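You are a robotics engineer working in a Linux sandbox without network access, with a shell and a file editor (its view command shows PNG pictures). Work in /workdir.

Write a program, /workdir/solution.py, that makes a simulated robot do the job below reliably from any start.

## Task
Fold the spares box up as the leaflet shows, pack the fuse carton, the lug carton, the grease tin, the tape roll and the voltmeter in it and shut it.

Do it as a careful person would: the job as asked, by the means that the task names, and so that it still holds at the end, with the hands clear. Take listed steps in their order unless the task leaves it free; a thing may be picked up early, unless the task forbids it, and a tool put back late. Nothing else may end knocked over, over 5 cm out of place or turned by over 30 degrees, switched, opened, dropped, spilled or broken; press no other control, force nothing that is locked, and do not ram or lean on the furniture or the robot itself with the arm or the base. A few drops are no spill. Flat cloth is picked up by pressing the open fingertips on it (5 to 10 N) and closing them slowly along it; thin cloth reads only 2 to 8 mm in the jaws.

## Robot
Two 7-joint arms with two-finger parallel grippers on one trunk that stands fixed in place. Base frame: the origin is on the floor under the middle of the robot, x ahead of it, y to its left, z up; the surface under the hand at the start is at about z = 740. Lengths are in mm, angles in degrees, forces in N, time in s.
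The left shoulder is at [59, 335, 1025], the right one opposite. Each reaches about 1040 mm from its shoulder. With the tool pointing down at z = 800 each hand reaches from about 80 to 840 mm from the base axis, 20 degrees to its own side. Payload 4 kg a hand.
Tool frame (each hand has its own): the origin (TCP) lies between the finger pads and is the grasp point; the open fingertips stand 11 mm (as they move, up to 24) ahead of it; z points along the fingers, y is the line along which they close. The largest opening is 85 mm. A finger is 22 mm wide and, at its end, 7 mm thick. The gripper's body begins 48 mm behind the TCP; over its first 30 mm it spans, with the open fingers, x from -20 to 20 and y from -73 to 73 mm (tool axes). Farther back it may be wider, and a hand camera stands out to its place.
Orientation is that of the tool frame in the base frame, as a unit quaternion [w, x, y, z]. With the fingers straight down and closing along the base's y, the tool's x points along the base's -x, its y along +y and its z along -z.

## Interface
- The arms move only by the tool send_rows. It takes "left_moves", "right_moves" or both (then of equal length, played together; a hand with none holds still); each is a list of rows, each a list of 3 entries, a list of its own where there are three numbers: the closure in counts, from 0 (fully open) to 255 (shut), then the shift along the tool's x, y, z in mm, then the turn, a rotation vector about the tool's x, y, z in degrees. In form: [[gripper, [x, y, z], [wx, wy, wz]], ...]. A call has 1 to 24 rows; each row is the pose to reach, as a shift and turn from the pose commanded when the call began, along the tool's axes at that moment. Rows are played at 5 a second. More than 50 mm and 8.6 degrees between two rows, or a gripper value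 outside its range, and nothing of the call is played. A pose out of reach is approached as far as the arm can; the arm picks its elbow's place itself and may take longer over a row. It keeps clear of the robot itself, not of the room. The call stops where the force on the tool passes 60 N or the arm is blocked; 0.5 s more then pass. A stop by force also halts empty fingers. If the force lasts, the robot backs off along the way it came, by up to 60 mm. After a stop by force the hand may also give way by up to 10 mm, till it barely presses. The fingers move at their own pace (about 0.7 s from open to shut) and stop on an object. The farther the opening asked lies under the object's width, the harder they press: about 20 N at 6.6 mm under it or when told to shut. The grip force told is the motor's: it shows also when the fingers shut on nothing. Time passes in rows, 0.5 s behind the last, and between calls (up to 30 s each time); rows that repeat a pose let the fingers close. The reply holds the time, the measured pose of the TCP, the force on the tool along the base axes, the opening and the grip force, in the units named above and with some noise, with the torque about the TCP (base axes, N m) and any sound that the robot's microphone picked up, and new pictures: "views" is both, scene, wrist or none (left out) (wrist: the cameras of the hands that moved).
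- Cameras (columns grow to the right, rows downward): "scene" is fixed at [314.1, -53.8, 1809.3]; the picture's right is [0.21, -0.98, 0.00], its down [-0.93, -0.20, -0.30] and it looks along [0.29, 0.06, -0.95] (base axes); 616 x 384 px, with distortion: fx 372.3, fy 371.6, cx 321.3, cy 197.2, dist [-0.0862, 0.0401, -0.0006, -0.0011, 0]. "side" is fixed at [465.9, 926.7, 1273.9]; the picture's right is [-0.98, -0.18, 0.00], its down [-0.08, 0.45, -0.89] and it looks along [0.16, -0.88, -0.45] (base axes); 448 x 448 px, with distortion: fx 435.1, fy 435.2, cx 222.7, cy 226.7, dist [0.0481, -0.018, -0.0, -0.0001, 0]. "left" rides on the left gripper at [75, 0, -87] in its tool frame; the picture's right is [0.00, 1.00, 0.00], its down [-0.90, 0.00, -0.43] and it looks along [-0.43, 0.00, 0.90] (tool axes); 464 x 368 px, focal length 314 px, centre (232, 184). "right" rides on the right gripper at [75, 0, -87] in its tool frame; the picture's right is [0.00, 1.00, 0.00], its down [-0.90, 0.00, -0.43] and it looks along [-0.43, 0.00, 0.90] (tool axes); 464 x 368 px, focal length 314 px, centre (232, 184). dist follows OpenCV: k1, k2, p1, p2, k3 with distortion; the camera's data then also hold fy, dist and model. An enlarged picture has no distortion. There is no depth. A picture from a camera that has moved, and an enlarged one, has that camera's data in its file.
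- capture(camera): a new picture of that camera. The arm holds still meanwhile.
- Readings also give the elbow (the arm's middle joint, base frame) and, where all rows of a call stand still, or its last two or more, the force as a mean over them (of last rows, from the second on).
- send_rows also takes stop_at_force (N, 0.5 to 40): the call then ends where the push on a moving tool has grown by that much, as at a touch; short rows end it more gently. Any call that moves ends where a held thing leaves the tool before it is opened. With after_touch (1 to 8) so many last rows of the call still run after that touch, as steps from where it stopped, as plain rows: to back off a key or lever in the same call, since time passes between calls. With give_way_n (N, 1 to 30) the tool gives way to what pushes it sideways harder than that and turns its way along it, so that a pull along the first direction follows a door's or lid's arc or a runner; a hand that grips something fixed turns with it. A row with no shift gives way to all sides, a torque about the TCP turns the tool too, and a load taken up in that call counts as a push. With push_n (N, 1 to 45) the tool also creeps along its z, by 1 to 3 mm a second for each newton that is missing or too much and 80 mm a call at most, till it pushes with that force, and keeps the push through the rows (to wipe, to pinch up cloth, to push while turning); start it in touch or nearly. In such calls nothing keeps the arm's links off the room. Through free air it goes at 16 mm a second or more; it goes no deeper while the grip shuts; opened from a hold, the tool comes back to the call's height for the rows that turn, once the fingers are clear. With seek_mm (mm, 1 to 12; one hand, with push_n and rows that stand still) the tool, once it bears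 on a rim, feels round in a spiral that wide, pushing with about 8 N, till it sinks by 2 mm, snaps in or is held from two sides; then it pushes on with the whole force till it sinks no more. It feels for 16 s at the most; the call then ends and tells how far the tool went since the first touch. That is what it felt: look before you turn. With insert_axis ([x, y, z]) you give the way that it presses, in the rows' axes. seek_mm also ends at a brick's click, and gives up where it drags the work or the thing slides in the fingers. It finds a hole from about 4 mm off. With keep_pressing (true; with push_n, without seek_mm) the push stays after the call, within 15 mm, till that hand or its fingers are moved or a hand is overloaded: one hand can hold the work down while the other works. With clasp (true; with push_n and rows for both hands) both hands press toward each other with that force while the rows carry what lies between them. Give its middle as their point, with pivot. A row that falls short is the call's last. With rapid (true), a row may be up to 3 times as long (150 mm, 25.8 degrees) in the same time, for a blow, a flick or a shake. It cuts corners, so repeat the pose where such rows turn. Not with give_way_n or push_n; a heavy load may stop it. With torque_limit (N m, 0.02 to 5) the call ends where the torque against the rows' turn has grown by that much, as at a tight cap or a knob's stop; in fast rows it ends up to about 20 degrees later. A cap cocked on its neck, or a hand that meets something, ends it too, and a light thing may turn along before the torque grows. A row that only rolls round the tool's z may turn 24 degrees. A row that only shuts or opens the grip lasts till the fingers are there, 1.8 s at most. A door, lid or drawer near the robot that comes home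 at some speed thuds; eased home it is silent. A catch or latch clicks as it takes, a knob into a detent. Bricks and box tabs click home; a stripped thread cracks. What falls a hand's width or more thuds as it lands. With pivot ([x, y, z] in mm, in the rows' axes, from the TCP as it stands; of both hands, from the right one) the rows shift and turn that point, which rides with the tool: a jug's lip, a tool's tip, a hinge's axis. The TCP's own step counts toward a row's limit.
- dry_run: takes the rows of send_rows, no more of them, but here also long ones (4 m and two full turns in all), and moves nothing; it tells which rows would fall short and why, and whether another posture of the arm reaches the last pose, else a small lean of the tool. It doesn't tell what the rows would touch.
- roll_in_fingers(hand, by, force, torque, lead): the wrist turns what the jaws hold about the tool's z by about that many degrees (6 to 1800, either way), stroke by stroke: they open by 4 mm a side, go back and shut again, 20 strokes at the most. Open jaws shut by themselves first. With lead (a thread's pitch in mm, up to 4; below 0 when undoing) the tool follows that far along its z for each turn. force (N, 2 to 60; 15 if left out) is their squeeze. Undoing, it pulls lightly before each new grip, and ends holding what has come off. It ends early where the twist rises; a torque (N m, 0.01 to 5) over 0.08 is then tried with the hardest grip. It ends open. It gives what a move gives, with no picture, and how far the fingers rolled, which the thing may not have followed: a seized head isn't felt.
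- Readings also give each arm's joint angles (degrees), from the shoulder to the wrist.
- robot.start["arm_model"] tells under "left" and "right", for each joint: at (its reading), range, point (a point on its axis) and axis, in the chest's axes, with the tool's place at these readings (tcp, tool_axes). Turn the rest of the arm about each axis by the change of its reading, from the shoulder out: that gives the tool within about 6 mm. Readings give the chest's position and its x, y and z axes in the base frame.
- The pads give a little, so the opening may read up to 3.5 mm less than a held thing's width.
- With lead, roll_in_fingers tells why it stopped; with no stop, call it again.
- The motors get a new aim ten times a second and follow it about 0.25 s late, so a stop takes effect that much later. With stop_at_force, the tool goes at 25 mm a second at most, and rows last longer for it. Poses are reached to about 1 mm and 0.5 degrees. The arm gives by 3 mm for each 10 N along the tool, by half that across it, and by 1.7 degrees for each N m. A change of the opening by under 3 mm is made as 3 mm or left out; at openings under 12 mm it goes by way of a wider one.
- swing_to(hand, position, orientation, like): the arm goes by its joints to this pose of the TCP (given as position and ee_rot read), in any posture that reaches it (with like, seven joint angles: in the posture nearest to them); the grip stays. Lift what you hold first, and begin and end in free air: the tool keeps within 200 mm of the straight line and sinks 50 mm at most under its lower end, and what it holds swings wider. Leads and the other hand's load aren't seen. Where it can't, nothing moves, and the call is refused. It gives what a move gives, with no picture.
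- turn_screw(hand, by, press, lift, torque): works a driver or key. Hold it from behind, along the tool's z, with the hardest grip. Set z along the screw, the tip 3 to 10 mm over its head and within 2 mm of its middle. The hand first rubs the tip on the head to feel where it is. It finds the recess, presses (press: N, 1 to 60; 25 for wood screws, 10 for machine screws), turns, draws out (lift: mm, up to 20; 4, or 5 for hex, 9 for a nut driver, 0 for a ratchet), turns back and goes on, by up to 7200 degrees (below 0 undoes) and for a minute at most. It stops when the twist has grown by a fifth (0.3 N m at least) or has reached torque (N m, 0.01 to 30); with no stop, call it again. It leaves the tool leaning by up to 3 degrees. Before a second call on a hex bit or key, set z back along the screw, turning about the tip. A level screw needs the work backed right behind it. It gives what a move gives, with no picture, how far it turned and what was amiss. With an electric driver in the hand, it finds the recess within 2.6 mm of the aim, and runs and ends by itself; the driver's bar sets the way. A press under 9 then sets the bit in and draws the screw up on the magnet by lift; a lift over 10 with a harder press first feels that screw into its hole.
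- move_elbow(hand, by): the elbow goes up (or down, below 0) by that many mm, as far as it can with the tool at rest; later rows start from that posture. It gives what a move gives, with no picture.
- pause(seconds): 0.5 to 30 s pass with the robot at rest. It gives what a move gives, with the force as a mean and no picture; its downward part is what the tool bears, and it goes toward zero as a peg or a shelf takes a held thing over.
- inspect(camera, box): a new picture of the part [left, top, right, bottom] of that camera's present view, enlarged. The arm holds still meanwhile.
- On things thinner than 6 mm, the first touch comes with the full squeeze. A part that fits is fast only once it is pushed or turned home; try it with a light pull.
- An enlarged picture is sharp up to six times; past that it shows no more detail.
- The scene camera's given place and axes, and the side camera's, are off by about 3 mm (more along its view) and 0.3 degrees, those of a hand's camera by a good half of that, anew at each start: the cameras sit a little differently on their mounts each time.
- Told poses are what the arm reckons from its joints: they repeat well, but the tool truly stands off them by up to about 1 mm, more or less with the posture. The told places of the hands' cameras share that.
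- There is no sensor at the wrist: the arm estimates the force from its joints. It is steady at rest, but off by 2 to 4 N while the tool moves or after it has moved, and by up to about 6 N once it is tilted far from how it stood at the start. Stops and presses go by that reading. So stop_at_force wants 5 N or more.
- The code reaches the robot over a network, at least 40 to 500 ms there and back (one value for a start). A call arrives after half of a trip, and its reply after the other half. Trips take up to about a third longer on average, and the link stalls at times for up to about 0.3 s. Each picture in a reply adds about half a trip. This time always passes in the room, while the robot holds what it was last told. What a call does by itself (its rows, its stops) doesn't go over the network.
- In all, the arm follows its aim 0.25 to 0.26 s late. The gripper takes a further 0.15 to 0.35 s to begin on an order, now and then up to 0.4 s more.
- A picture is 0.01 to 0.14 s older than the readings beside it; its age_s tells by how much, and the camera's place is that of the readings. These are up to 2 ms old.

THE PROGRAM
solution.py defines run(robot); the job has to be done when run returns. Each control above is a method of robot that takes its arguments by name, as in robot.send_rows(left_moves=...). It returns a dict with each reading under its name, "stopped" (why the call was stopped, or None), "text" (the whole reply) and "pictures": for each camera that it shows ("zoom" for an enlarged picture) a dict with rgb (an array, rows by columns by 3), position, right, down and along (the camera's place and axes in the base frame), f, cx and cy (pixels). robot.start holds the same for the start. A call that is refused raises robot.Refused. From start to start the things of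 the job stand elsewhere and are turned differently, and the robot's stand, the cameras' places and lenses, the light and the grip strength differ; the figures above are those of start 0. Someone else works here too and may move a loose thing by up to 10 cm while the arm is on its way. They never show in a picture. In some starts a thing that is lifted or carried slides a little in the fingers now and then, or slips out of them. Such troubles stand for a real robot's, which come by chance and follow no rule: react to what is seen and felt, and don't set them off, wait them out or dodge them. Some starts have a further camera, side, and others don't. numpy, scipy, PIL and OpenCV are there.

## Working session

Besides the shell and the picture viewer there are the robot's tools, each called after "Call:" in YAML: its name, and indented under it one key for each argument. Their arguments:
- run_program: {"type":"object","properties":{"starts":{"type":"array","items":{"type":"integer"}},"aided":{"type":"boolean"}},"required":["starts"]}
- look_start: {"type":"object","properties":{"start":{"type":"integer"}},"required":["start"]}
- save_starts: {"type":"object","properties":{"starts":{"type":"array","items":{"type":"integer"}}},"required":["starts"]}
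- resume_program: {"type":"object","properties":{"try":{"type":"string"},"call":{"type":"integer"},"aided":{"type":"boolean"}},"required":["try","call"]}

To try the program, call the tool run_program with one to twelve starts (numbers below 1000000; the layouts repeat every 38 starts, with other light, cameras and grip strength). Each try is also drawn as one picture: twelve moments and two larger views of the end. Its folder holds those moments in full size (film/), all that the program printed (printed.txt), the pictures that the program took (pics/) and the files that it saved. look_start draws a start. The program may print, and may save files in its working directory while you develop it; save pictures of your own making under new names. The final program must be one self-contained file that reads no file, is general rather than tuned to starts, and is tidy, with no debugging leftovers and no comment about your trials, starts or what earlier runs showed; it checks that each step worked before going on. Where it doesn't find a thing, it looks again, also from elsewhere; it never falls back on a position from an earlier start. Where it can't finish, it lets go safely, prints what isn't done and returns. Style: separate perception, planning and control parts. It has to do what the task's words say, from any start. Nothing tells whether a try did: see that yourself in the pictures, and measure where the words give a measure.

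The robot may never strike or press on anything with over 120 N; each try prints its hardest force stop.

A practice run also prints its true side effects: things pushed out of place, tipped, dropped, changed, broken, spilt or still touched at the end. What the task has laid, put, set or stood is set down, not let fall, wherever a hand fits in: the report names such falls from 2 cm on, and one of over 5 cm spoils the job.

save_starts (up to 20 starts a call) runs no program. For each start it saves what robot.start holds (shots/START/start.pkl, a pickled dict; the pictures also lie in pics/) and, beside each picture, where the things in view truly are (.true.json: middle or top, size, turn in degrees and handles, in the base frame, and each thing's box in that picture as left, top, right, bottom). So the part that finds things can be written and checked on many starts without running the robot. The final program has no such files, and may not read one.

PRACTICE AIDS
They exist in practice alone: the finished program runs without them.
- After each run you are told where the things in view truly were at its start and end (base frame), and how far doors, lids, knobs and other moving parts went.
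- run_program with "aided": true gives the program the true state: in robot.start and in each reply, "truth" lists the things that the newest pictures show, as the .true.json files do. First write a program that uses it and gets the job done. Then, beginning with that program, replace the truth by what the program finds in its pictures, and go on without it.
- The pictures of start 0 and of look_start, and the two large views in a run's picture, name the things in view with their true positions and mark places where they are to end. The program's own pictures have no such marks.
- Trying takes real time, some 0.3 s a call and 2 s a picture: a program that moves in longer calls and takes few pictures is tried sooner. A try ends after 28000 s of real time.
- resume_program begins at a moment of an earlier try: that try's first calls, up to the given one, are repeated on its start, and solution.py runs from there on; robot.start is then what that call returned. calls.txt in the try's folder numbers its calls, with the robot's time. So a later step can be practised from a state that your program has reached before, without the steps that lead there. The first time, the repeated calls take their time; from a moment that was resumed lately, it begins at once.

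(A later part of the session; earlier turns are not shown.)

```bash
cd /workdir; grep -h -i -E "left the tool|stop|reach" runs/*/printed.txt | cut -c1-330 | sort | uniq | head -40; grep -h "click" runs/*/printed.txt | cut -c1-250; tail -30 runs/021_start4/solution.py;  tail -18 runs/022_start4/solution.py
```

```text
#100 227s L(-141,200,39) F(0,-0,-0) j8,58,86 R(28,-38,108) F(0,-0,1) j-88,-115,175 l=2 B499,20,741/-90/0  right hand out of reach, approached as far as the arm can: row 1 (row 1: joint 6, 7 at its end (1 is at the shoulder); short by 43.0 mm and 6.0 degrees) stops so far: 1, the hardest at 60 N
#101 228s R(29,-36,109) F(1,-0,0) j-89,-113,176 L(-142,201,110) F(1,2,-3) j7,65,83 lf=58 B499,20,741/-90/0  right hand out of reach, approached as far as the arm can: row 2 (row 2: joint 7 at its end (1 is at the shoulder); short by 39.0 mm and 4.0 degrees) stops so far: 1, the hardest at 60 N
#102 231s L(-3,202,10) F(-7,-5,18) j5,50,84 lf=58 bw=14 B501,20,760/-90/14  stops so far: 1, the hardest at 60 N
#103 232s R(29,-36,108) F(1,-1,0) j-89,-113,175 lf=58 bw=14 B501,20,760/-90/14  right hand out of reach, approached as far as the arm can: row 1 (row 1: joint 7 at its end (1 is at the shoulder); short by 38.0 mm and 4.0 degrees) stops so far: 1, the hardest at 60 N
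#104 237s lf=58 bw=14 B501,20,760/-90/14  stops so far: 1, the hardest at 60 N
#105 238s R(31,-35,107) F(2,-2,2) j-88,-113,175 lf=58 bw=14 B501,20,760/-90/14  right hand out of reach, approached as far as the arm can: row 1 (row 1: joint 7 at its end (1 is at the shoulder); short by 41.0 mm and 5.0 degrees) stops so far: 1, the hardest at 60 N
#106 239s R(32,-34,106) F(0,-1,1) j-89,-113,175 L(-3,202,10) F(-4,-0,8) j5,50,84 lf=58 bw=14 B501,20,760/-90/14  right hand out of reach, approached as far as the arm can: row 1 (row 1: joint 7 at its end (1 is at the shoulder); short by 38.0 mm and 4.0 degrees) stops so far: 1, the hardest at 60 N
#109 246s L(-81,230,11) F(-6,1,8) j2,60,95 R(20,-59,41) F(1,-0,1) j-46,-93,-76  B480,16,742/-99/1  stops so far: 1, the hardest at 60 N
#109 253s L(-87,224,123) F(0,2,-2) R(210,195,109) F(0,1,1) llw=10 lf=58 rlw=24 bw=12 B489,65,741/-87/0  right hand out of reach, approached as far as the arm can: row 6 (row 6: joint 5, 7 at its end (1 is at the shoulder); short by 1.0 mm and 4.0 degrees)
#110 249s L(-75,87,132) F(-1,2,-0) j-1,44,87  B480,16,741/-99/0  stops so far: 1, the hardest at 60 N
#112 251s L(-75,32,123) F(-1,-2,1) j-1,36,88  B480,16,741/-99/0  stops so far: 1, the hardest at 60 N
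#114 253s L(-75,0,97) F(-2,-0,0) j-0,29,90  B480,16,741/-99/0  stops so far: 1, the hardest at 60 N
#116 257s R(31,-63,86) F(0,-0,1) op60 j-111,-71,-8  B480,16,741/-99/0  stops so far: 1, the hardest at 60 N
#116 264s R(208,194,108) F(1,1,1) rlw=24 bw=12 B488,65,741/-87/0  right hand out of reach, approached as far as the arm can: row 1 (row 1: joint 5, 7 at its end (1 is at the shoulder); short by 29.0 mm and 8.0 degrees)
#117 260s L(-19,88,9) F(-2,2,-0) j11,40,63 bw=9 B480,16,749/-99/6  stops so far: 1, the hardest at 60 N
#119 262s R(30,-39,85) F(-0,-2,0) op27 j-76,-78,-55 bw=9 B480,16,749/-99/6  stops so far: 1, the hardest at 60 N
#119 268s R(208,193,108) F(1,-0,1) op57 bw=12 llw=10 rlw=24 B488,65,741/-87/0  right hand out of reach, approached as far as the arm can: row 1 (row 1: joint 5, 7 at its end (1 is at the shoulder); short by 26.0 mm and 8.0 degrees)
#121 264s R(31,-46,63) F(-1,-1,1) op27 j-74,-79,-59 bw=9 B480,16,749/-99/6  stops so far: 1, the hardest at 60 N
#121 270s R(208,192,107) F(1,-0,1) op27 bw=12 llw=10 rlw=24 B488,65,741/-87/0  right hand out of reach, approached as far as the arm can: row 1 (row 1: joint 5, 7 at its end (1 is at the shoulder); short by 25.0 mm and 8.0 degrees)
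#123 268s R(30,-72,30) F(1,-0,2) op70 j-105,-65,-15 bw=6 B478,17,744/-100/2  stops so far: 1, the hardest at 60 N
#123 272s R(208,190,106) F(1,0,0) op36 bw=12 llw=10 rlw=24 B488,65,741/-87/0  right hand out of reach, approached as far as the arm can: row 1 (row 1: joint 5, 7 at its end (1 is at the shoulder); short by 25.0 mm and 8.0 degrees)
#124 271s bw=6 B478,17,744/-100/2  stops so far: 1, the hardest at 60 N
#125 273s R(30,-70,115) F(0,-0,-1) op70 j-115,-72,-7 L(-48,98,90) F(-2,2,-2) j9,50,65 bw=8 B478,17,741/-100/0  stops so far: 1, the hardest at 60 N
#125 277s R(207,189,106) F(2,-1,-1) op70 L(-19,100,15) F(-1,3,-2) bw=12 llw=10 rlw=24 lf=58 B488,65,741/-87/0  right hand out of reach, approached as far as the arm can: row 1 (row 1: joint 5, 7 at its end (1 is at the shoulder); short by 26.0 mm and 8.0 degrees)
#127 284s bw=8 B478,17,741/-100/0  stops so far: 1, the hardest at 60 N
#130 296s R(14,-31,47) F(2,0,3) j-138,-58,18 bw=89 l=92 lf=89 rlw=97 B495,22,741/-84/0 stopped in row 12 (right hand): the held thing left the tool; the commanded pose is now the measured
#18 t=20.9 l p=[368.2 239.3 765.4] err=[0. 0. 0.] 0.0 F=[ 3.6  1.1 -1.1] op=0.0 stopped in row 10 (left hand): the force on the tool changed by as much as was asked; the commanded pose now lies on the row's line, as far along as the tool got 
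#18 t=39.2 l p=[493.5  41.1 769.2] err=[0. 0. 0.] 0.0 F=[2.  3.8 0.4] op=0.0 stopped in row 7 (left hand): the force on the tool changed by as much 
#19 t=41.7 r p=[ 493.4 -143.1  763.7] err=[0. 0. 0.] 0.0 F=[-1.3 -2.   1.6] op=0.0 stopped in row 9 (right hand): the force on the tool changed by as muc 
#28 100s L(-91,-114,1) F(-1,2,2) lfe=5 rfe=86 rs=78 rbe=85 ls=93 B516,5,742/-85/0 stopped in row 9 (right hand): the force on the tool passed its limit at 60 N (the readings are from
#54 146s R(-68,-64,16) F(1,-2,4) op35 lfe=90 ls=90 lbe=87 wt=92 fw=89 iw=6 rfe=90 B500,19,741/-90/0 stopped in row 1 (right hand): the held thing left the tool; the commanded pose is now the measured 
#60 156s R(-62,-58,4) F(-1,0,1) op37 lfe=90 ls=90 lbe=87 iw=48 fw=88 wt=96 rs=90 B499,20,742/-90/0 stopped in row 2 (right hand): the held thing left the tool; the commanded pose is now the measured 
#76 179s L(-143,91,268) F(-2,3,-2) op40 wt=86 iw=94 fw=90 rs=89 lfe=90 rbe=89 ls=89 lbe=87 B499,20,742/-90/0  left hand out of reach, approached as far as the arm can: row 5 (row 5: joint 6 at its end (1 is at the shoulder); short by 35.0 mm and 0.0 degrees)
#88 202s L(-40,246,73) F(-2,2,-2) wt=86 iw=94 fw=90 rs=89 lfe=90 ls=89 B500,20,742/-90/0  left hand out of reach, approached as far as the arm can: row 6 (row 6: joint 4 at its end (1 is at the shoulder); short by 3.0 mm and 2.0 degrees)
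#89 204s L(-40,245,73) F(0,3,0) op70 wt=86 iw=94 fw=90 rs=89 lfe=90 ls=89 B500,20,742/-90/0  left hand out of reach, approached as far as the arm can: row 1 (row 1: joint 4 at its end (1 is at the shoulder); short by 3.0 mm and 2.0 degrees)
#90 206s L(-41,238,104) F(-1,2,-3) op70 wt=86 iw=94 fw=90 rs=89 lfe=90 ls=89 rbe=89 B499,20,741/-90/0  left hand out of reach, approached as far as the arm can: row 1 (row 1: joint 4 at its end (1 is at the shoulder); short by 11.0 mm and 0.0 degrees)
#95 216s L(-167,201,110) F(0,2,-1) j8,67,85 R(28,-41,108) F(1,1,1) j-91,-110,176 bw=15 B499,20,741/-90/0  right hand out of reach, approached as far as the arm can: row 12 (row 12: joint 7 at its end (1 is at the shoulder); short by 12.0 mm and 2.0 degrees)
#96 217s R(28,-39,108) F(1,-0,0) j-88,-115,175 bw=15 B499,20,741/-90/0  right hand out of reach, approached as far as the arm can: row 1 (row 1: joint 7 at its end (1 is at the shoulder); short by 39.0 mm and 6.0 degrees)
#97 219s L(-150,202,73) F(-3,0,-1) j8,63,85 lf=58 B499,20,741/-90/0 stopped in row 3 (left hand): the force on the tool passed its limit at 60 N (the readings are from  stops so far: 1, the hardest at 60 N
#98 223s  B499,20,741/-90/0  stops so far: 1, the hardest at 60 N
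#71 171s L(-142,91,123) F(-0,2,-2) op40 R(30,-68,48) F(6,-4,23) wt=85 iw=94 fw=91 rs=89 lfe=91 lbe=87 rbe=89 ls=89 B499,20,741/-90/0  heard: click, click
    W.go({RIGHT: [T(-140, 80, 25, 42), T(-135, 60, 25, 42), T(-125, 45, 25, 42)]})
    W.go({RIGHT: [T(-110, 42, 25, 42), T(-95, 42, 25, 42), T(-84, 42, 25, 42), T(-76, 41, 25, 42)]})
    snap(arms, 'side', [0, -80, 40], 150)
    W.go({RIGHT: [T(-75, 36, 22, 42), T(-75, 31, 18, 42), T(-75, 27, 14, 42)]})
    snap(arms, 'side', [0, -80, 40], 150)
    W.go({RIGHT: [T(-75, 24, 11, 36), T(-75, 20, 7, 31), T(-75, 15, 3, 27), T(-75, 11, 0, 22), T(-75, 9, 0, 16)]})
    snap(arms, 'side', [0, -80, 40], 150)
    W.go({RIGHT: [T(-75.5, 9, 0, 0)] * 2})
    print(arms.reply['text'][-300:])
    snap(arms, 'side', [0, -80, 40], 150)
    W.go({RIGHT: [W.aim(RIGHT).gripping(counts(45))]})
    W.go({RIGHT: [W.aim(RIGHT).shifted(0, 0, 100)]})
    snap(arms, 'side', [0, -80, 40], 150)


def run(robot):
    arms, B = begin(robot); W = Work(arms, B)
    X, lean = FX, front_lean
    inner = int(np.sign(lean(0)[1, 1]))
    T = lambda y, z, a, w: placed([X, y, z], lean(a), [0, -inner * max(w, 10) / 2, tip_z(w)], counts(w))
    W.go({RIGHT: [T(-75.5, 23, 10, 42), T(-75.5, 18, 6, 42), T(-75.5, 13, 3, 42)]})
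    W.go({RIGHT: [T(-75.5, 9, 0, 42), T(-75.5, 6, 0, 42)]})
    snap(arms, 'side', [0, -80, 40], 150)
    for w, z in ((36, 6), (30, 6), (24, 7), (18, 8), (12, 8), (0, 8)):
        W.go({RIGHT: [T(-75.5, z, 0, w)] * 2})
    print(arms.reply['text'][-300:])
    snap(arms, 'side', [0, -80, 40], 150)
    W.go({RIGHT: [W.aim(RIGHT).gripping(counts(45))]})
    W.go({RIGHT: [W.aim(RIGHT).shifted(0, 0, 100)]})
    snap(arms, 'side', [0, -80, 40], 150)
    snap(arms, 'side', [0, 80, 110], 300)
    arms.wait(2)
    W.go({LEFT: [flap(5 + 15 * t, 110 - 40 * t) for t in span(0, 1, 0.2)]})
    W.go({LEFT: [flap(20, 70).gripping(counts(70))]})
    W.go({LEFT: [flap(20, 70).shifted(0, -20, 120).gripping(counts(70))]})
    snap(arms, 'side', [0, 80, 110], 300)

def run(robot):
    arms, B = begin(robot); W = Work(arms, B)
    W.go({LEFT: [W.aim(LEFT).shifted(0, 0, 13).gripping(counts(40))], RIGHT: [W.aim(RIGHT).gripping(SHUT)]})
    print(arms.reply['text'][:300])
    top = lambda z: placed([30, -70, z], across(RIGHT), [0, 0, 23.6])
    W.go({LEFT: [W.aim(LEFT).shifted(0, 0, 60), W.aim(LEFT).shifted(-40, 60, 100)], RIGHT: [top(100), top(55), top(48), top(42), top(36)]})
    W.go({RIGHT: [top(60)]})
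    W.go({RIGHT: [top(60).gripping(counts(40))]})
    W.go({RIGHT: [top(12).shifted(0, -0.7, 0).gripping(counts(40))]})
    W.go({RIGHT: [W.aim(RIGHT).gripping(SHUT)]})
    back_wall(W)
```

```bash
cd /workdir; for r in 018 020 021 022 023 027; do echo == $r; cut -c1-200 runs/${r}_start4/printed.txt | tail -32; done
```

```text
== 018
#11 37s R(-8,1,10) F(6,-6,24) ls=19 rs=16 B495,22,741/-90/0 
#12 41s L(-55,1,27) F(-11,-1,13) op46 ls=142 lbe=-13 lfe=-13 rs=16 B495,22,741/-90/0 
#13 45s ls=147 lbe=-28 lfe=-28 rs=16 B495,22,741/-90/0 
#14 48s L(-112,-1,51) F(-1,1,-3) op45 ls=84 lbe=-12 lfe=-12 rs=16 B495,22,741/-90/0 
#15 52s L(9,-0,10) F(-4,-6,23) R(141,-0,15) F(2,-0,0) op44 rs=16 ls=84 lbe=-12 lfe=-12 B495,21,741/-90/0 
#16 56s R(53,-1,29) F(12,-6,13) op45 rs=143 ls=84 rbe=-16 rfe=-16 lbe=-12 lfe=-12 B495,21,741/-90/0 
#17 61s rs=147 ls=84 rbe=-30 rfe=-30 lbe=-12 lfe=-12 B495,21,741/-90/0 
#18 63s R(113,-0,52) F(-1,-2,0) op44 rs=85 ls=84 rbe=-13 rfe=-13 lbe=-12 lfe=-12 B495,21,741/-90/0 
#19 66s R(145,-95,8) F(1,-2,1) L(4,0,10) F(-7,-5,24) rfe=-13 ls=84 rs=85 lbe=-12 lfe=-12 B495,21,741/-90/0 
#20 69s R(71,-42,8) F(-2,-1,0) rfe=151 rs=81 ls=84 lbe=-12 lfe=-12 B496,21,741/-90/0 
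#21 74s rfe=151 rs=80 ls=84 lbe=-12 lfe=-12 B496,20,741/-90/0 
#22 76s R(69,-98,10) F(-1,-1,1) rfe=87 ls=84 rs=79 lbe=-12 lfe=-12 B496,20,741/-90/0 
#23 79s R(143,91,9) F(-1,-1,1) rbe=-13 ls=84 rs=79 rfe=87 lbe=-12 B496,20,741/-90/0 
#24 83s R(74,46,8) F(-1,-1,1) rbe=153 rs=81 ls=84 rfe=87 lbe=-12 lfe=-12 B496,20,741/-90/0 
#25 88s rbe=152 rs=81 ls=84 rfe=87 lbe=-12 lfe=-12 B496,20,741/-90/0 
#26 90s R(73,97,11) F(-0,-2,0) rbe=89 ls=84 rs=79 rfe=87 B496,20,741/-90/0 
#27 95s L(-144,-95,9) F(-1,2,0) R(-4,1,9) F(7,-5,27) lfe=-12 rs=79 rfe=87 rbe=89 ls=84 B496,20,741/-90/0 
#28 98s L(-71,-42,9) F(0,3,1) lfe=151 ls=81 rs=79 rfe=87 rbe=89 B496,20,741/-90/0 
#29 103s lfe=150 ls=80 rs=79 rfe=87 rbe=89 B496,21,741/-90/0 
#30 105s L(-70,-98,11) F(-2,1,-2) lfe=87 rs=79 rfe=87 rbe=89 ls=79 B496,21,741/-90/0 
#31 107s L(-142,91,9) F(-0,5,-1) lbe=-12 rs=79 ls=79 rfe=87 rbe=89 lfe=87 B496,21,741/-90/0 
#32 111s L(-73,44,9) F(-2,4,0) lbe=151 ls=80 rs=79 rfe=87 rbe=89 lfe=87 B496,21,741/-90/0 
#33 116s lbe=151 ls=79 rs=79 rfe=87 rbe=89 lfe=87 B496,21,741/-90/0 
#34 118s L(-73,96,10) F(-1,1,2) lbe=87 rs=79 rfe=87 rbe=89 ls=77 lfe=87 B496,21,741/-90/0 
#35 124s L(-64,-71,27) F(-2,2,-1) op49 R(25,-178,15) F(0,-1,-0) op45 lfe=87 ls=77 rfe=87 lbe=87 rs=79 B496,21,741/-90/0 
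#36 126s L(-64,-71,27) F(-3,2,-1) op3 lfe=90 ls=77 rfe=87 lbe=87 rs=79 B496,21,742/-90/0 
#37 128s L(-64,-71,54) F(-1,1,-3) op3 lfe=90 ls=70 rfe=87 lbe=87 rs=79 B496,21,756/-90/7 
#38 129s R(25,-134,17) F(-0,-2,1) op45 lfe=86 ls=72 rfe=87 lbe=87 rs=79 B502,26,757/-86/6 
#41 131s L(-61,-71,23) F(2,1,18) op3 lfe=85 wt=2 fw=4 ls=84 rfe=87 lbe=87 rs=79 B505,27,744/-85/1 
#42 134s R(25,-121,55) F(-0,-3,-2) op45 lfe=82 iw=7 wt=9 fw=15 ls=90 rfe=87 lbe=87 rs=79 bw=2 B511,33,754/-82/7 
#44 136s R(25,-134,21) F(0,-1,1) op45 lfe=82 fw=2 ls=84 rfe=87 lbe=87 rs=79 B511,32,742/-82/0 
#45 138s L(-64,-71,27) F(-0,2,-1) op45 lfe=83 ls=82 rfe=87 lbe=87 rs=79 B508,33,742/-83/0 
== 020
#36 123s R(-62,-181,6) F(0,-2,0) L(-104,32,80) F(-1,2,1) op50 lbe=87 ls=77 lfe=87 rfe=87 B496,20,741/-90/0 
#37 124s L(-102,32,10) F(-3,1,-1) op50 lbe=87 ls=77 lfe=87 rfe=87 B496,20,741/-90/0 
#38 126s L(-101,32,9) F(-2,2,0) op3 ls=90 lbe=87 lfe=87 rfe=87 B496,21,742/-90/0 
#39 127s L(-97,32,52) F(-3,4,-3) op3 ls=79 lbe=87 lfe=87 rfe=87 B496,18,766/-90/11 
#40 129s R(-62,-158,3) F(0,-11,-0) ls=79 lbe=87 lfe=87 rfe=87 B504,21,765/-89/11 
#41 130s L(-101,34,9) F(-4,-1,22) op3 ls=90 lbe=87 iw=8 wt=9 lfe=87 fw=15 rfe=87 B499,20,741/-89/0 
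#42 135s R(-63,-33,53) F(0,-6,7) ls=90 lbe=87 lfe=107 iw=28 wt=58 fw=91 rfe=99 rs=84 B499,20,741/-89/0 
#45 138s R(-63,-27,32) F(-0,-1,7) ls=90 lbe=87 lfe=94 iw=50 wt=68 fw=91 rfe=95 B499,20,741/-89/0 
#46 139s R(-62,-30,17) F(2,0,4) ls=90 lbe=87 lfe=90 iw=48 wt=89 fw=90 rfe=92 B499,20,741/-90/0 
#48 142s ls=90 lfe=90 lbe=87 iw=46 wt=92 fw=88 rfe=90 B499,20,741/-90/0 
#49 144s R(-62,-110,95) F(1,-1,2) ls=90 lbe=87 iw=24 wt=50 lfe=87 fw=51 rfe=87 B499,20,741/-90/0 
#51 146s R(-62,-105,52) F(-0,-2,2) op42 ls=90 lbe=87 lfe=87 iw=26 wt=57 fw=52 rfe=87 B499,20,741/-90/0 
#52 148s R(-63,-57,48) F(-1,-3,2) op43 ls=90 lbe=87 lfe=89 wt=54 iw=26 fw=87 rfe=90 B499,20,741/-90/0 
#54 150s R(-62,-54,32) F(-0,-2,3) op43 lfe=90 ls=90 lbe=87 wt=73 iw=33 fw=90 rfe=95 B499,20,741/-90/0 
#56 152s R(-63,-65,19) F(2,-2,18) op21 lfe=90 ls=90 lbe=87 wt=97 iw=58 fw=90 rfe=91 B499,20,741/-90/0 
#58 154s R(-63,-66,19) F(3,-1,19) op20 lfe=90 ls=90 lbe=87 wt=96 iw=62 fw=89 rfe=90 B499,20,741/-90/0 
nger_force: 34.8
right_joint angles: [30.2, 54.2, -34.1, 82.3, -144.1, -53.6, 15.5]
right_elbow: [356.0, -164.9, 1274.2]
right joints allow a turn about the tool's z of: [210.0, -180.0]
chest position: [-0.6, -0.1, 1024.8]
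chest axes: [[1.0, 0.0, 0.0007], [0.0, 1.0, 0.0002], [-0.0007, -0.0002, 1.0]]
#60 156s R(-62,-66,20) F(2,1,3) op45 lfe=89 ls=90 lbe=87 wt=88 iw=48 fw=87 rfe=89 B499,20,741/-90/0 
#61 158s R(-62,-71,109) F(-0,-1,-0) op45 ls=90 lbe=87 iw=33 lfe=87 wt=55 fw=51 rfe=87 B499,20,741/-90/0 
== 021
#56 151s R(-62,-54,15) F(1,-2,5) op43 lfe=90 ls=90 lbe=87 iw=39 wt=93 fw=90 rfe=93 B499,20,741/-90/0 
#57 153s R(-62,-55,7) F(2,-3,6) op43 lfe=90 ls=90 lbe=87 iw=46 fw=90 wt=97 rfe=92 B499,20,741/-90/0 
#60 156s R(-62,-58,4) F(-1,0,1) op37 lfe=90 ls=90 lbe=87 iw=48 fw=88 wt=96 rs=90 B499,20,742/-90/0 stopped in row 2 (right hand): the held thing left the tool; the commanded pose is now the measured 
#61 157s R(-62,-61,5) F(0,0,-3) op30 lfe=90 ls=90 lbe=87 iw=57 fw=88 wt=96 rs=90 B499,20,743/-90/1 
#62 159s R(-63,-65,7) F(1,-3,-3) op20 lfe=90 ls=90 lbe=87 iw=85 fw=88 wt=81 rs=90 B499,21,744/-90/1 
#63 160s R(-62,-67,9) F(1,-1,-0) op20 lfe=90 ls=90 lbe=87 iw=83 fw=88 wt=83 rs=89 B498,20,743/-90/1 
#64 162s R(-62,-69,9) F(1,1,1) op15 lfe=90 ls=90 lbe=87 iw=99 fw=89 wt=73 rs=89 B498,20,742/-90/1 
#65 164s R(-62,-71,8) F(0,0,-0) op9 lfe=90 ls=90 lbe=87 iw=110 fw=90 wt=70 rs=89 B499,20,742/-90/0 
g: 9.2
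right_finger_force: 25.1
right_joint angles: [30.4, 55.4, -33.3, 81.7, -145.7, -53.4, 16.8]
right_elbow: [360.0, -161.0, 1266.0]
right joints allow a turn about the tool's z of: [210.0, -180.0]
chest position: [0.0, -0.2, 1024.8]
chest axes: [[1.0, 0.0, 0.0], [0.0, 1.0, 0.0], [0.0, 0.0, 1.0]]
#67 165s R(-62,-71,8) F(1,-0,0) op45 lfe=90 ls=90 lbe=87 iw=102 fw=90 wt=77 rs=88 B499,20,742/-90/0 
#68 167s R(-62,-70,108) F(-1,-1,-0) op45 ls=90 lbe=87 wt=77 lfe=90 iw=102 fw=90 rbe=89 B499,20,742/-90/0 
== 022
#70 169s L(-101,32,22) F(-3,3,-2) op40 R(-62,-70,108) F(-0,-1,-0) ls=89 lbe=87 wt=78 lfe=90 iw=101 fw=90 rbe=89 B499,20,742/-90/0 
time_s: 169.2
left_position: [538.3, 121.5, 784.3]
left_ee_rot: [0.001, 0.988, 0.002, -0.155]
left_contact_force: [3.3, 2.6, -1.9]
left_wrist_torque: [-0.41, 0.48, -0.01]
left_opening: 40.0
left_finger_force: 0.1
left_joint angles: [6.5, 60.3, -29.2, 67.3, 18.0, 73.9, -33.6]
left_elbow: [422.2, 295.
#71 171s L(-142,91,123) F(-0,2,-2) op40 R(30,-68,48) F(6,-4,23) wt=85 iw=94 fw=91 rs=89 lfe=91 lbe=87 rbe=89 ls=89 B499,20,741/-90/0  heard: click, click
#72 172s R(30,-70,60) F(1,-2,0) wt=86 iw=93 fw=89 rs=89 lfe=90 lbe=87 rbe=89 ls=89 B499,20,742/-90/0 
#73 174s R(30,-70,60) F(1,-2,-0) op40 wt=86 iw=93 fw=89 rs=89 lfe=90 lbe=87 ls=89 rbe=89 B499,20,742/-90/0 
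#74 175s R(29,-71,12) F(1,-1,1) op40 wt=86 iw=93 fw=89 rs=89 lfe=90 lbe=87 ls=89 rbe=89 B499,20,742/-90/0 
#75 177s R(30,-71,12) F(0,-1,2) op9 wt=86 iw=94 fw=90 rs=89 lfe=90 lbe=87 rbe=89 ls=89 B499,20,742/-90/0 
#76 179s L(-143,91,268) F(-2,3,-2) op40 wt=86 iw=94 fw=90 rs=89 lfe=90 rbe=89 ls=89 lbe=87 B499,20,742/-90/0  left hand out of reach, approached as far as the arm can: row 5 (row 5: joint 6 at its end
#77 182s R(30,-80,12) F(-0,-0,1) op9 wt=86 iw=94 fw=90 rs=89 lfe=90 rbe=89 ls=89 bw=-2 B481,20,789/-90/39 
#78 186s L(-40,192,205) F(1,0,-2) op55 wt=86 iw=94 fw=90 l=-4 rs=89 lfe=90 rbe=89 B481,20,789/-90/39 
#81 190s L(-40,48,192) F(-0,3,-0) op55 R(30,-71,13) F(0,-0,1) op10 wt=86 iw=94 fw=90 rs=89 lfe=90 ls=89 rbe=89 lbe=87 B499,20,742/-90/0 
#83 192s L(-40,74,196) F(-1,3,-1) wt=86 iw=94 fw=90 rs=89 lfe=90 ls=89 rbe=89 lbe=87 B500,20,742/-90/0 
#84 193s L(-40,74,196) F(-1,2,-1) wt=86 iw=94 fw=90 rs=89 lfe=90 ls=89 rbe=89 lbe=87 B500,20,742/-90/0 
#85 197s L(-40,251,28) F(-3,2,-0) wt=86 iw=94 fw=90 rs=89 lfe=90 ls=89 B500,20,742/-90/0 
#87 200s wt=86 iw=94 fw=90 rs=89 lfe=90 ls=89 B499,20,741/-90/0 
#88 202s L(-40,246,73) F(-2,2,-2) wt=86 iw=94 fw=90 rs=89 lfe=90 ls=89 B500,20,742/-90/0  left hand out of reach, approached as far as the arm can: row 6 (row 6: joint 4 at its end (1 is at the should
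#89 204s L(-40,245,73) F(0,3,0) op70 wt=86 iw=94 fw=90 rs=89 lfe=90 ls=89 B500,20,742/-90/0  left hand out of reach, approached as far as the arm can: row 1 (row 1: joint 4 at its end (1 is at the sho
#90 206s L(-41,238,104) F(-1,2,-3) op70 wt=86 iw=94 fw=90 rs=89 lfe=90 ls=89 rbe=89 B499,20,741/-90/0  left hand out of reach, approached as far as the arm can: row 1 (row 1: joint 4 at its end (1 is 
== 023
#77 180s L(-35,204,223) F(-2,1,-2) op80 wt=86 iw=94 fw=90 rs=89 lfe=90 rbe=89 ls=89 lbe=87 B499,20,742/-90/0 
#78 183s R(30,-80,12) F(0,-0,1) op9 wt=86 iw=94 fw=90 rs=89 lfe=90 rbe=89 B481,20,789/-90/39 
#79 184s L(-35,179,216) F(-1,2,-1) op80 wt=86 iw=94 fw=90 rs=89 lfe=90 rbe=89 B481,20,789/-90/39 
#82 189s L(-40,63,212) F(-1,3,1) op30 R(30,-70,13) F(0,-2,3) op9 wt=86 iw=94 fw=90 lf=3 rs=89 lfe=90 l=14 ls=89 rbe=89 B500,20,743/-90/1 
#84 191s L(-40,77,212) F(-2,1,-2) op3 wt=86 iw=94 fw=90 lf=-2 rs=89 lfe=90 l=12 ls=89 B499,20,742/-90/0 
#85 194s L(-39,251,44) F(-0,-6,1) op3 wt=86 iw=94 fw=90 lf=105 rs=89 lfe=90 ls=89 B502,20,742/-90/0 
#87 197s wt=86 iw=94 fw=90 lf=105 rs=89 lfe=90 ls=89 B502,20,742/-90/0 
#88 199s L(-41,249,91) F(1,-1,-1) op3 wt=86 iw=94 fw=90 lf=69 rs=89 lfe=90 l=2 ls=89 B500,20,742/-90/0 
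#89 201s L(-40,249,92) F(-1,1,-0) op70 wt=86 iw=94 fw=90 lf=58 rs=89 lfe=90 l=2 ls=89 B499,20,741/-90/0 
#90 203s L(-100,228,212) F(-1,1,-3) op70 wt=86 iw=94 fw=90 rs=89 lfe=90 ls=89 rbe=89 bw=17 lbe=87 B499,20,742/-90/0 
#92 209s wt=86 iw=94 fw=90 rs=89 lfe=90 ls=89 rbe=89 bw=15 lbe=87 B499,20,742/-90/0 
== 027
['stopped', 'text', 'every row is in reach', 'truth', 'pictures'] every row is in reach
#119 280s L(-76,9,102) F(2,6,7) j1,28,89 llw=98 lf=44 l=63 rlw=98 B497,21,741/-90/0 
#120 284s R(15,-57,93) F(-0,1,3) op39 j-132,-48,3 lf=56 llw=98 l=65 B498,21,741/-87/0 
#121 286s L(-24,90,17) F(-1,3,1) j10,37,68 lf=56 bw=90 l=65 B496,21,741/-87/0 
#124 289s R(15,-33,81) F(-0,-6,3) op40 j-132,-48,6 lf=100 bw=87 l=71 rlw=98 B500,20,741/-86/0 
#126 291s R(15,-37,57) F(3,-3,6) op39 j-107,-37,-27 lf=104 bw=88 l=81 B502,20,741/-85/0 
#128 293s R(15,-38,95) F(1,-3,1) op39 j-114,-40,-19 lf=89 bw=86 l=68 llw=98 B498,20,741/-86/0 
#130 296s R(14,-31,47) F(2,0,3) j-138,-58,18 bw=89 l=92 lf=89 rlw=97 B495,22,741/-84/0 stopped in row 12 (right hand): the held thing left the tool; the commanded pose is now the measured
Traceback (most recent call last):
  File "solution.py", line 535, in run
    tuck(W)
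    ~~~~^^^
  File "solution.py", line 525, in tuck
    W.go({B: [p(62)] * 3 + [p(l) for l in (70, 76, 82, 87, 90)] + [p(90).shifted(0, 0, -5), p(90).shifted(0, 0, -10)]})
    ~~~~^^^^^^^^^^^^^^^^^^^^^^^^^^^^^^^^^^^^^^^^^^^^^^^^^^^^^^^^^^^^^^^^^^^^^^^^^^^^^^^^^^^^^^^^^^^^^^^^^^^^^^^^^^^^^^^
  File "solution.py", line 253, in go
    raise RuntimeError('move failed')
RuntimeError: move failed
```

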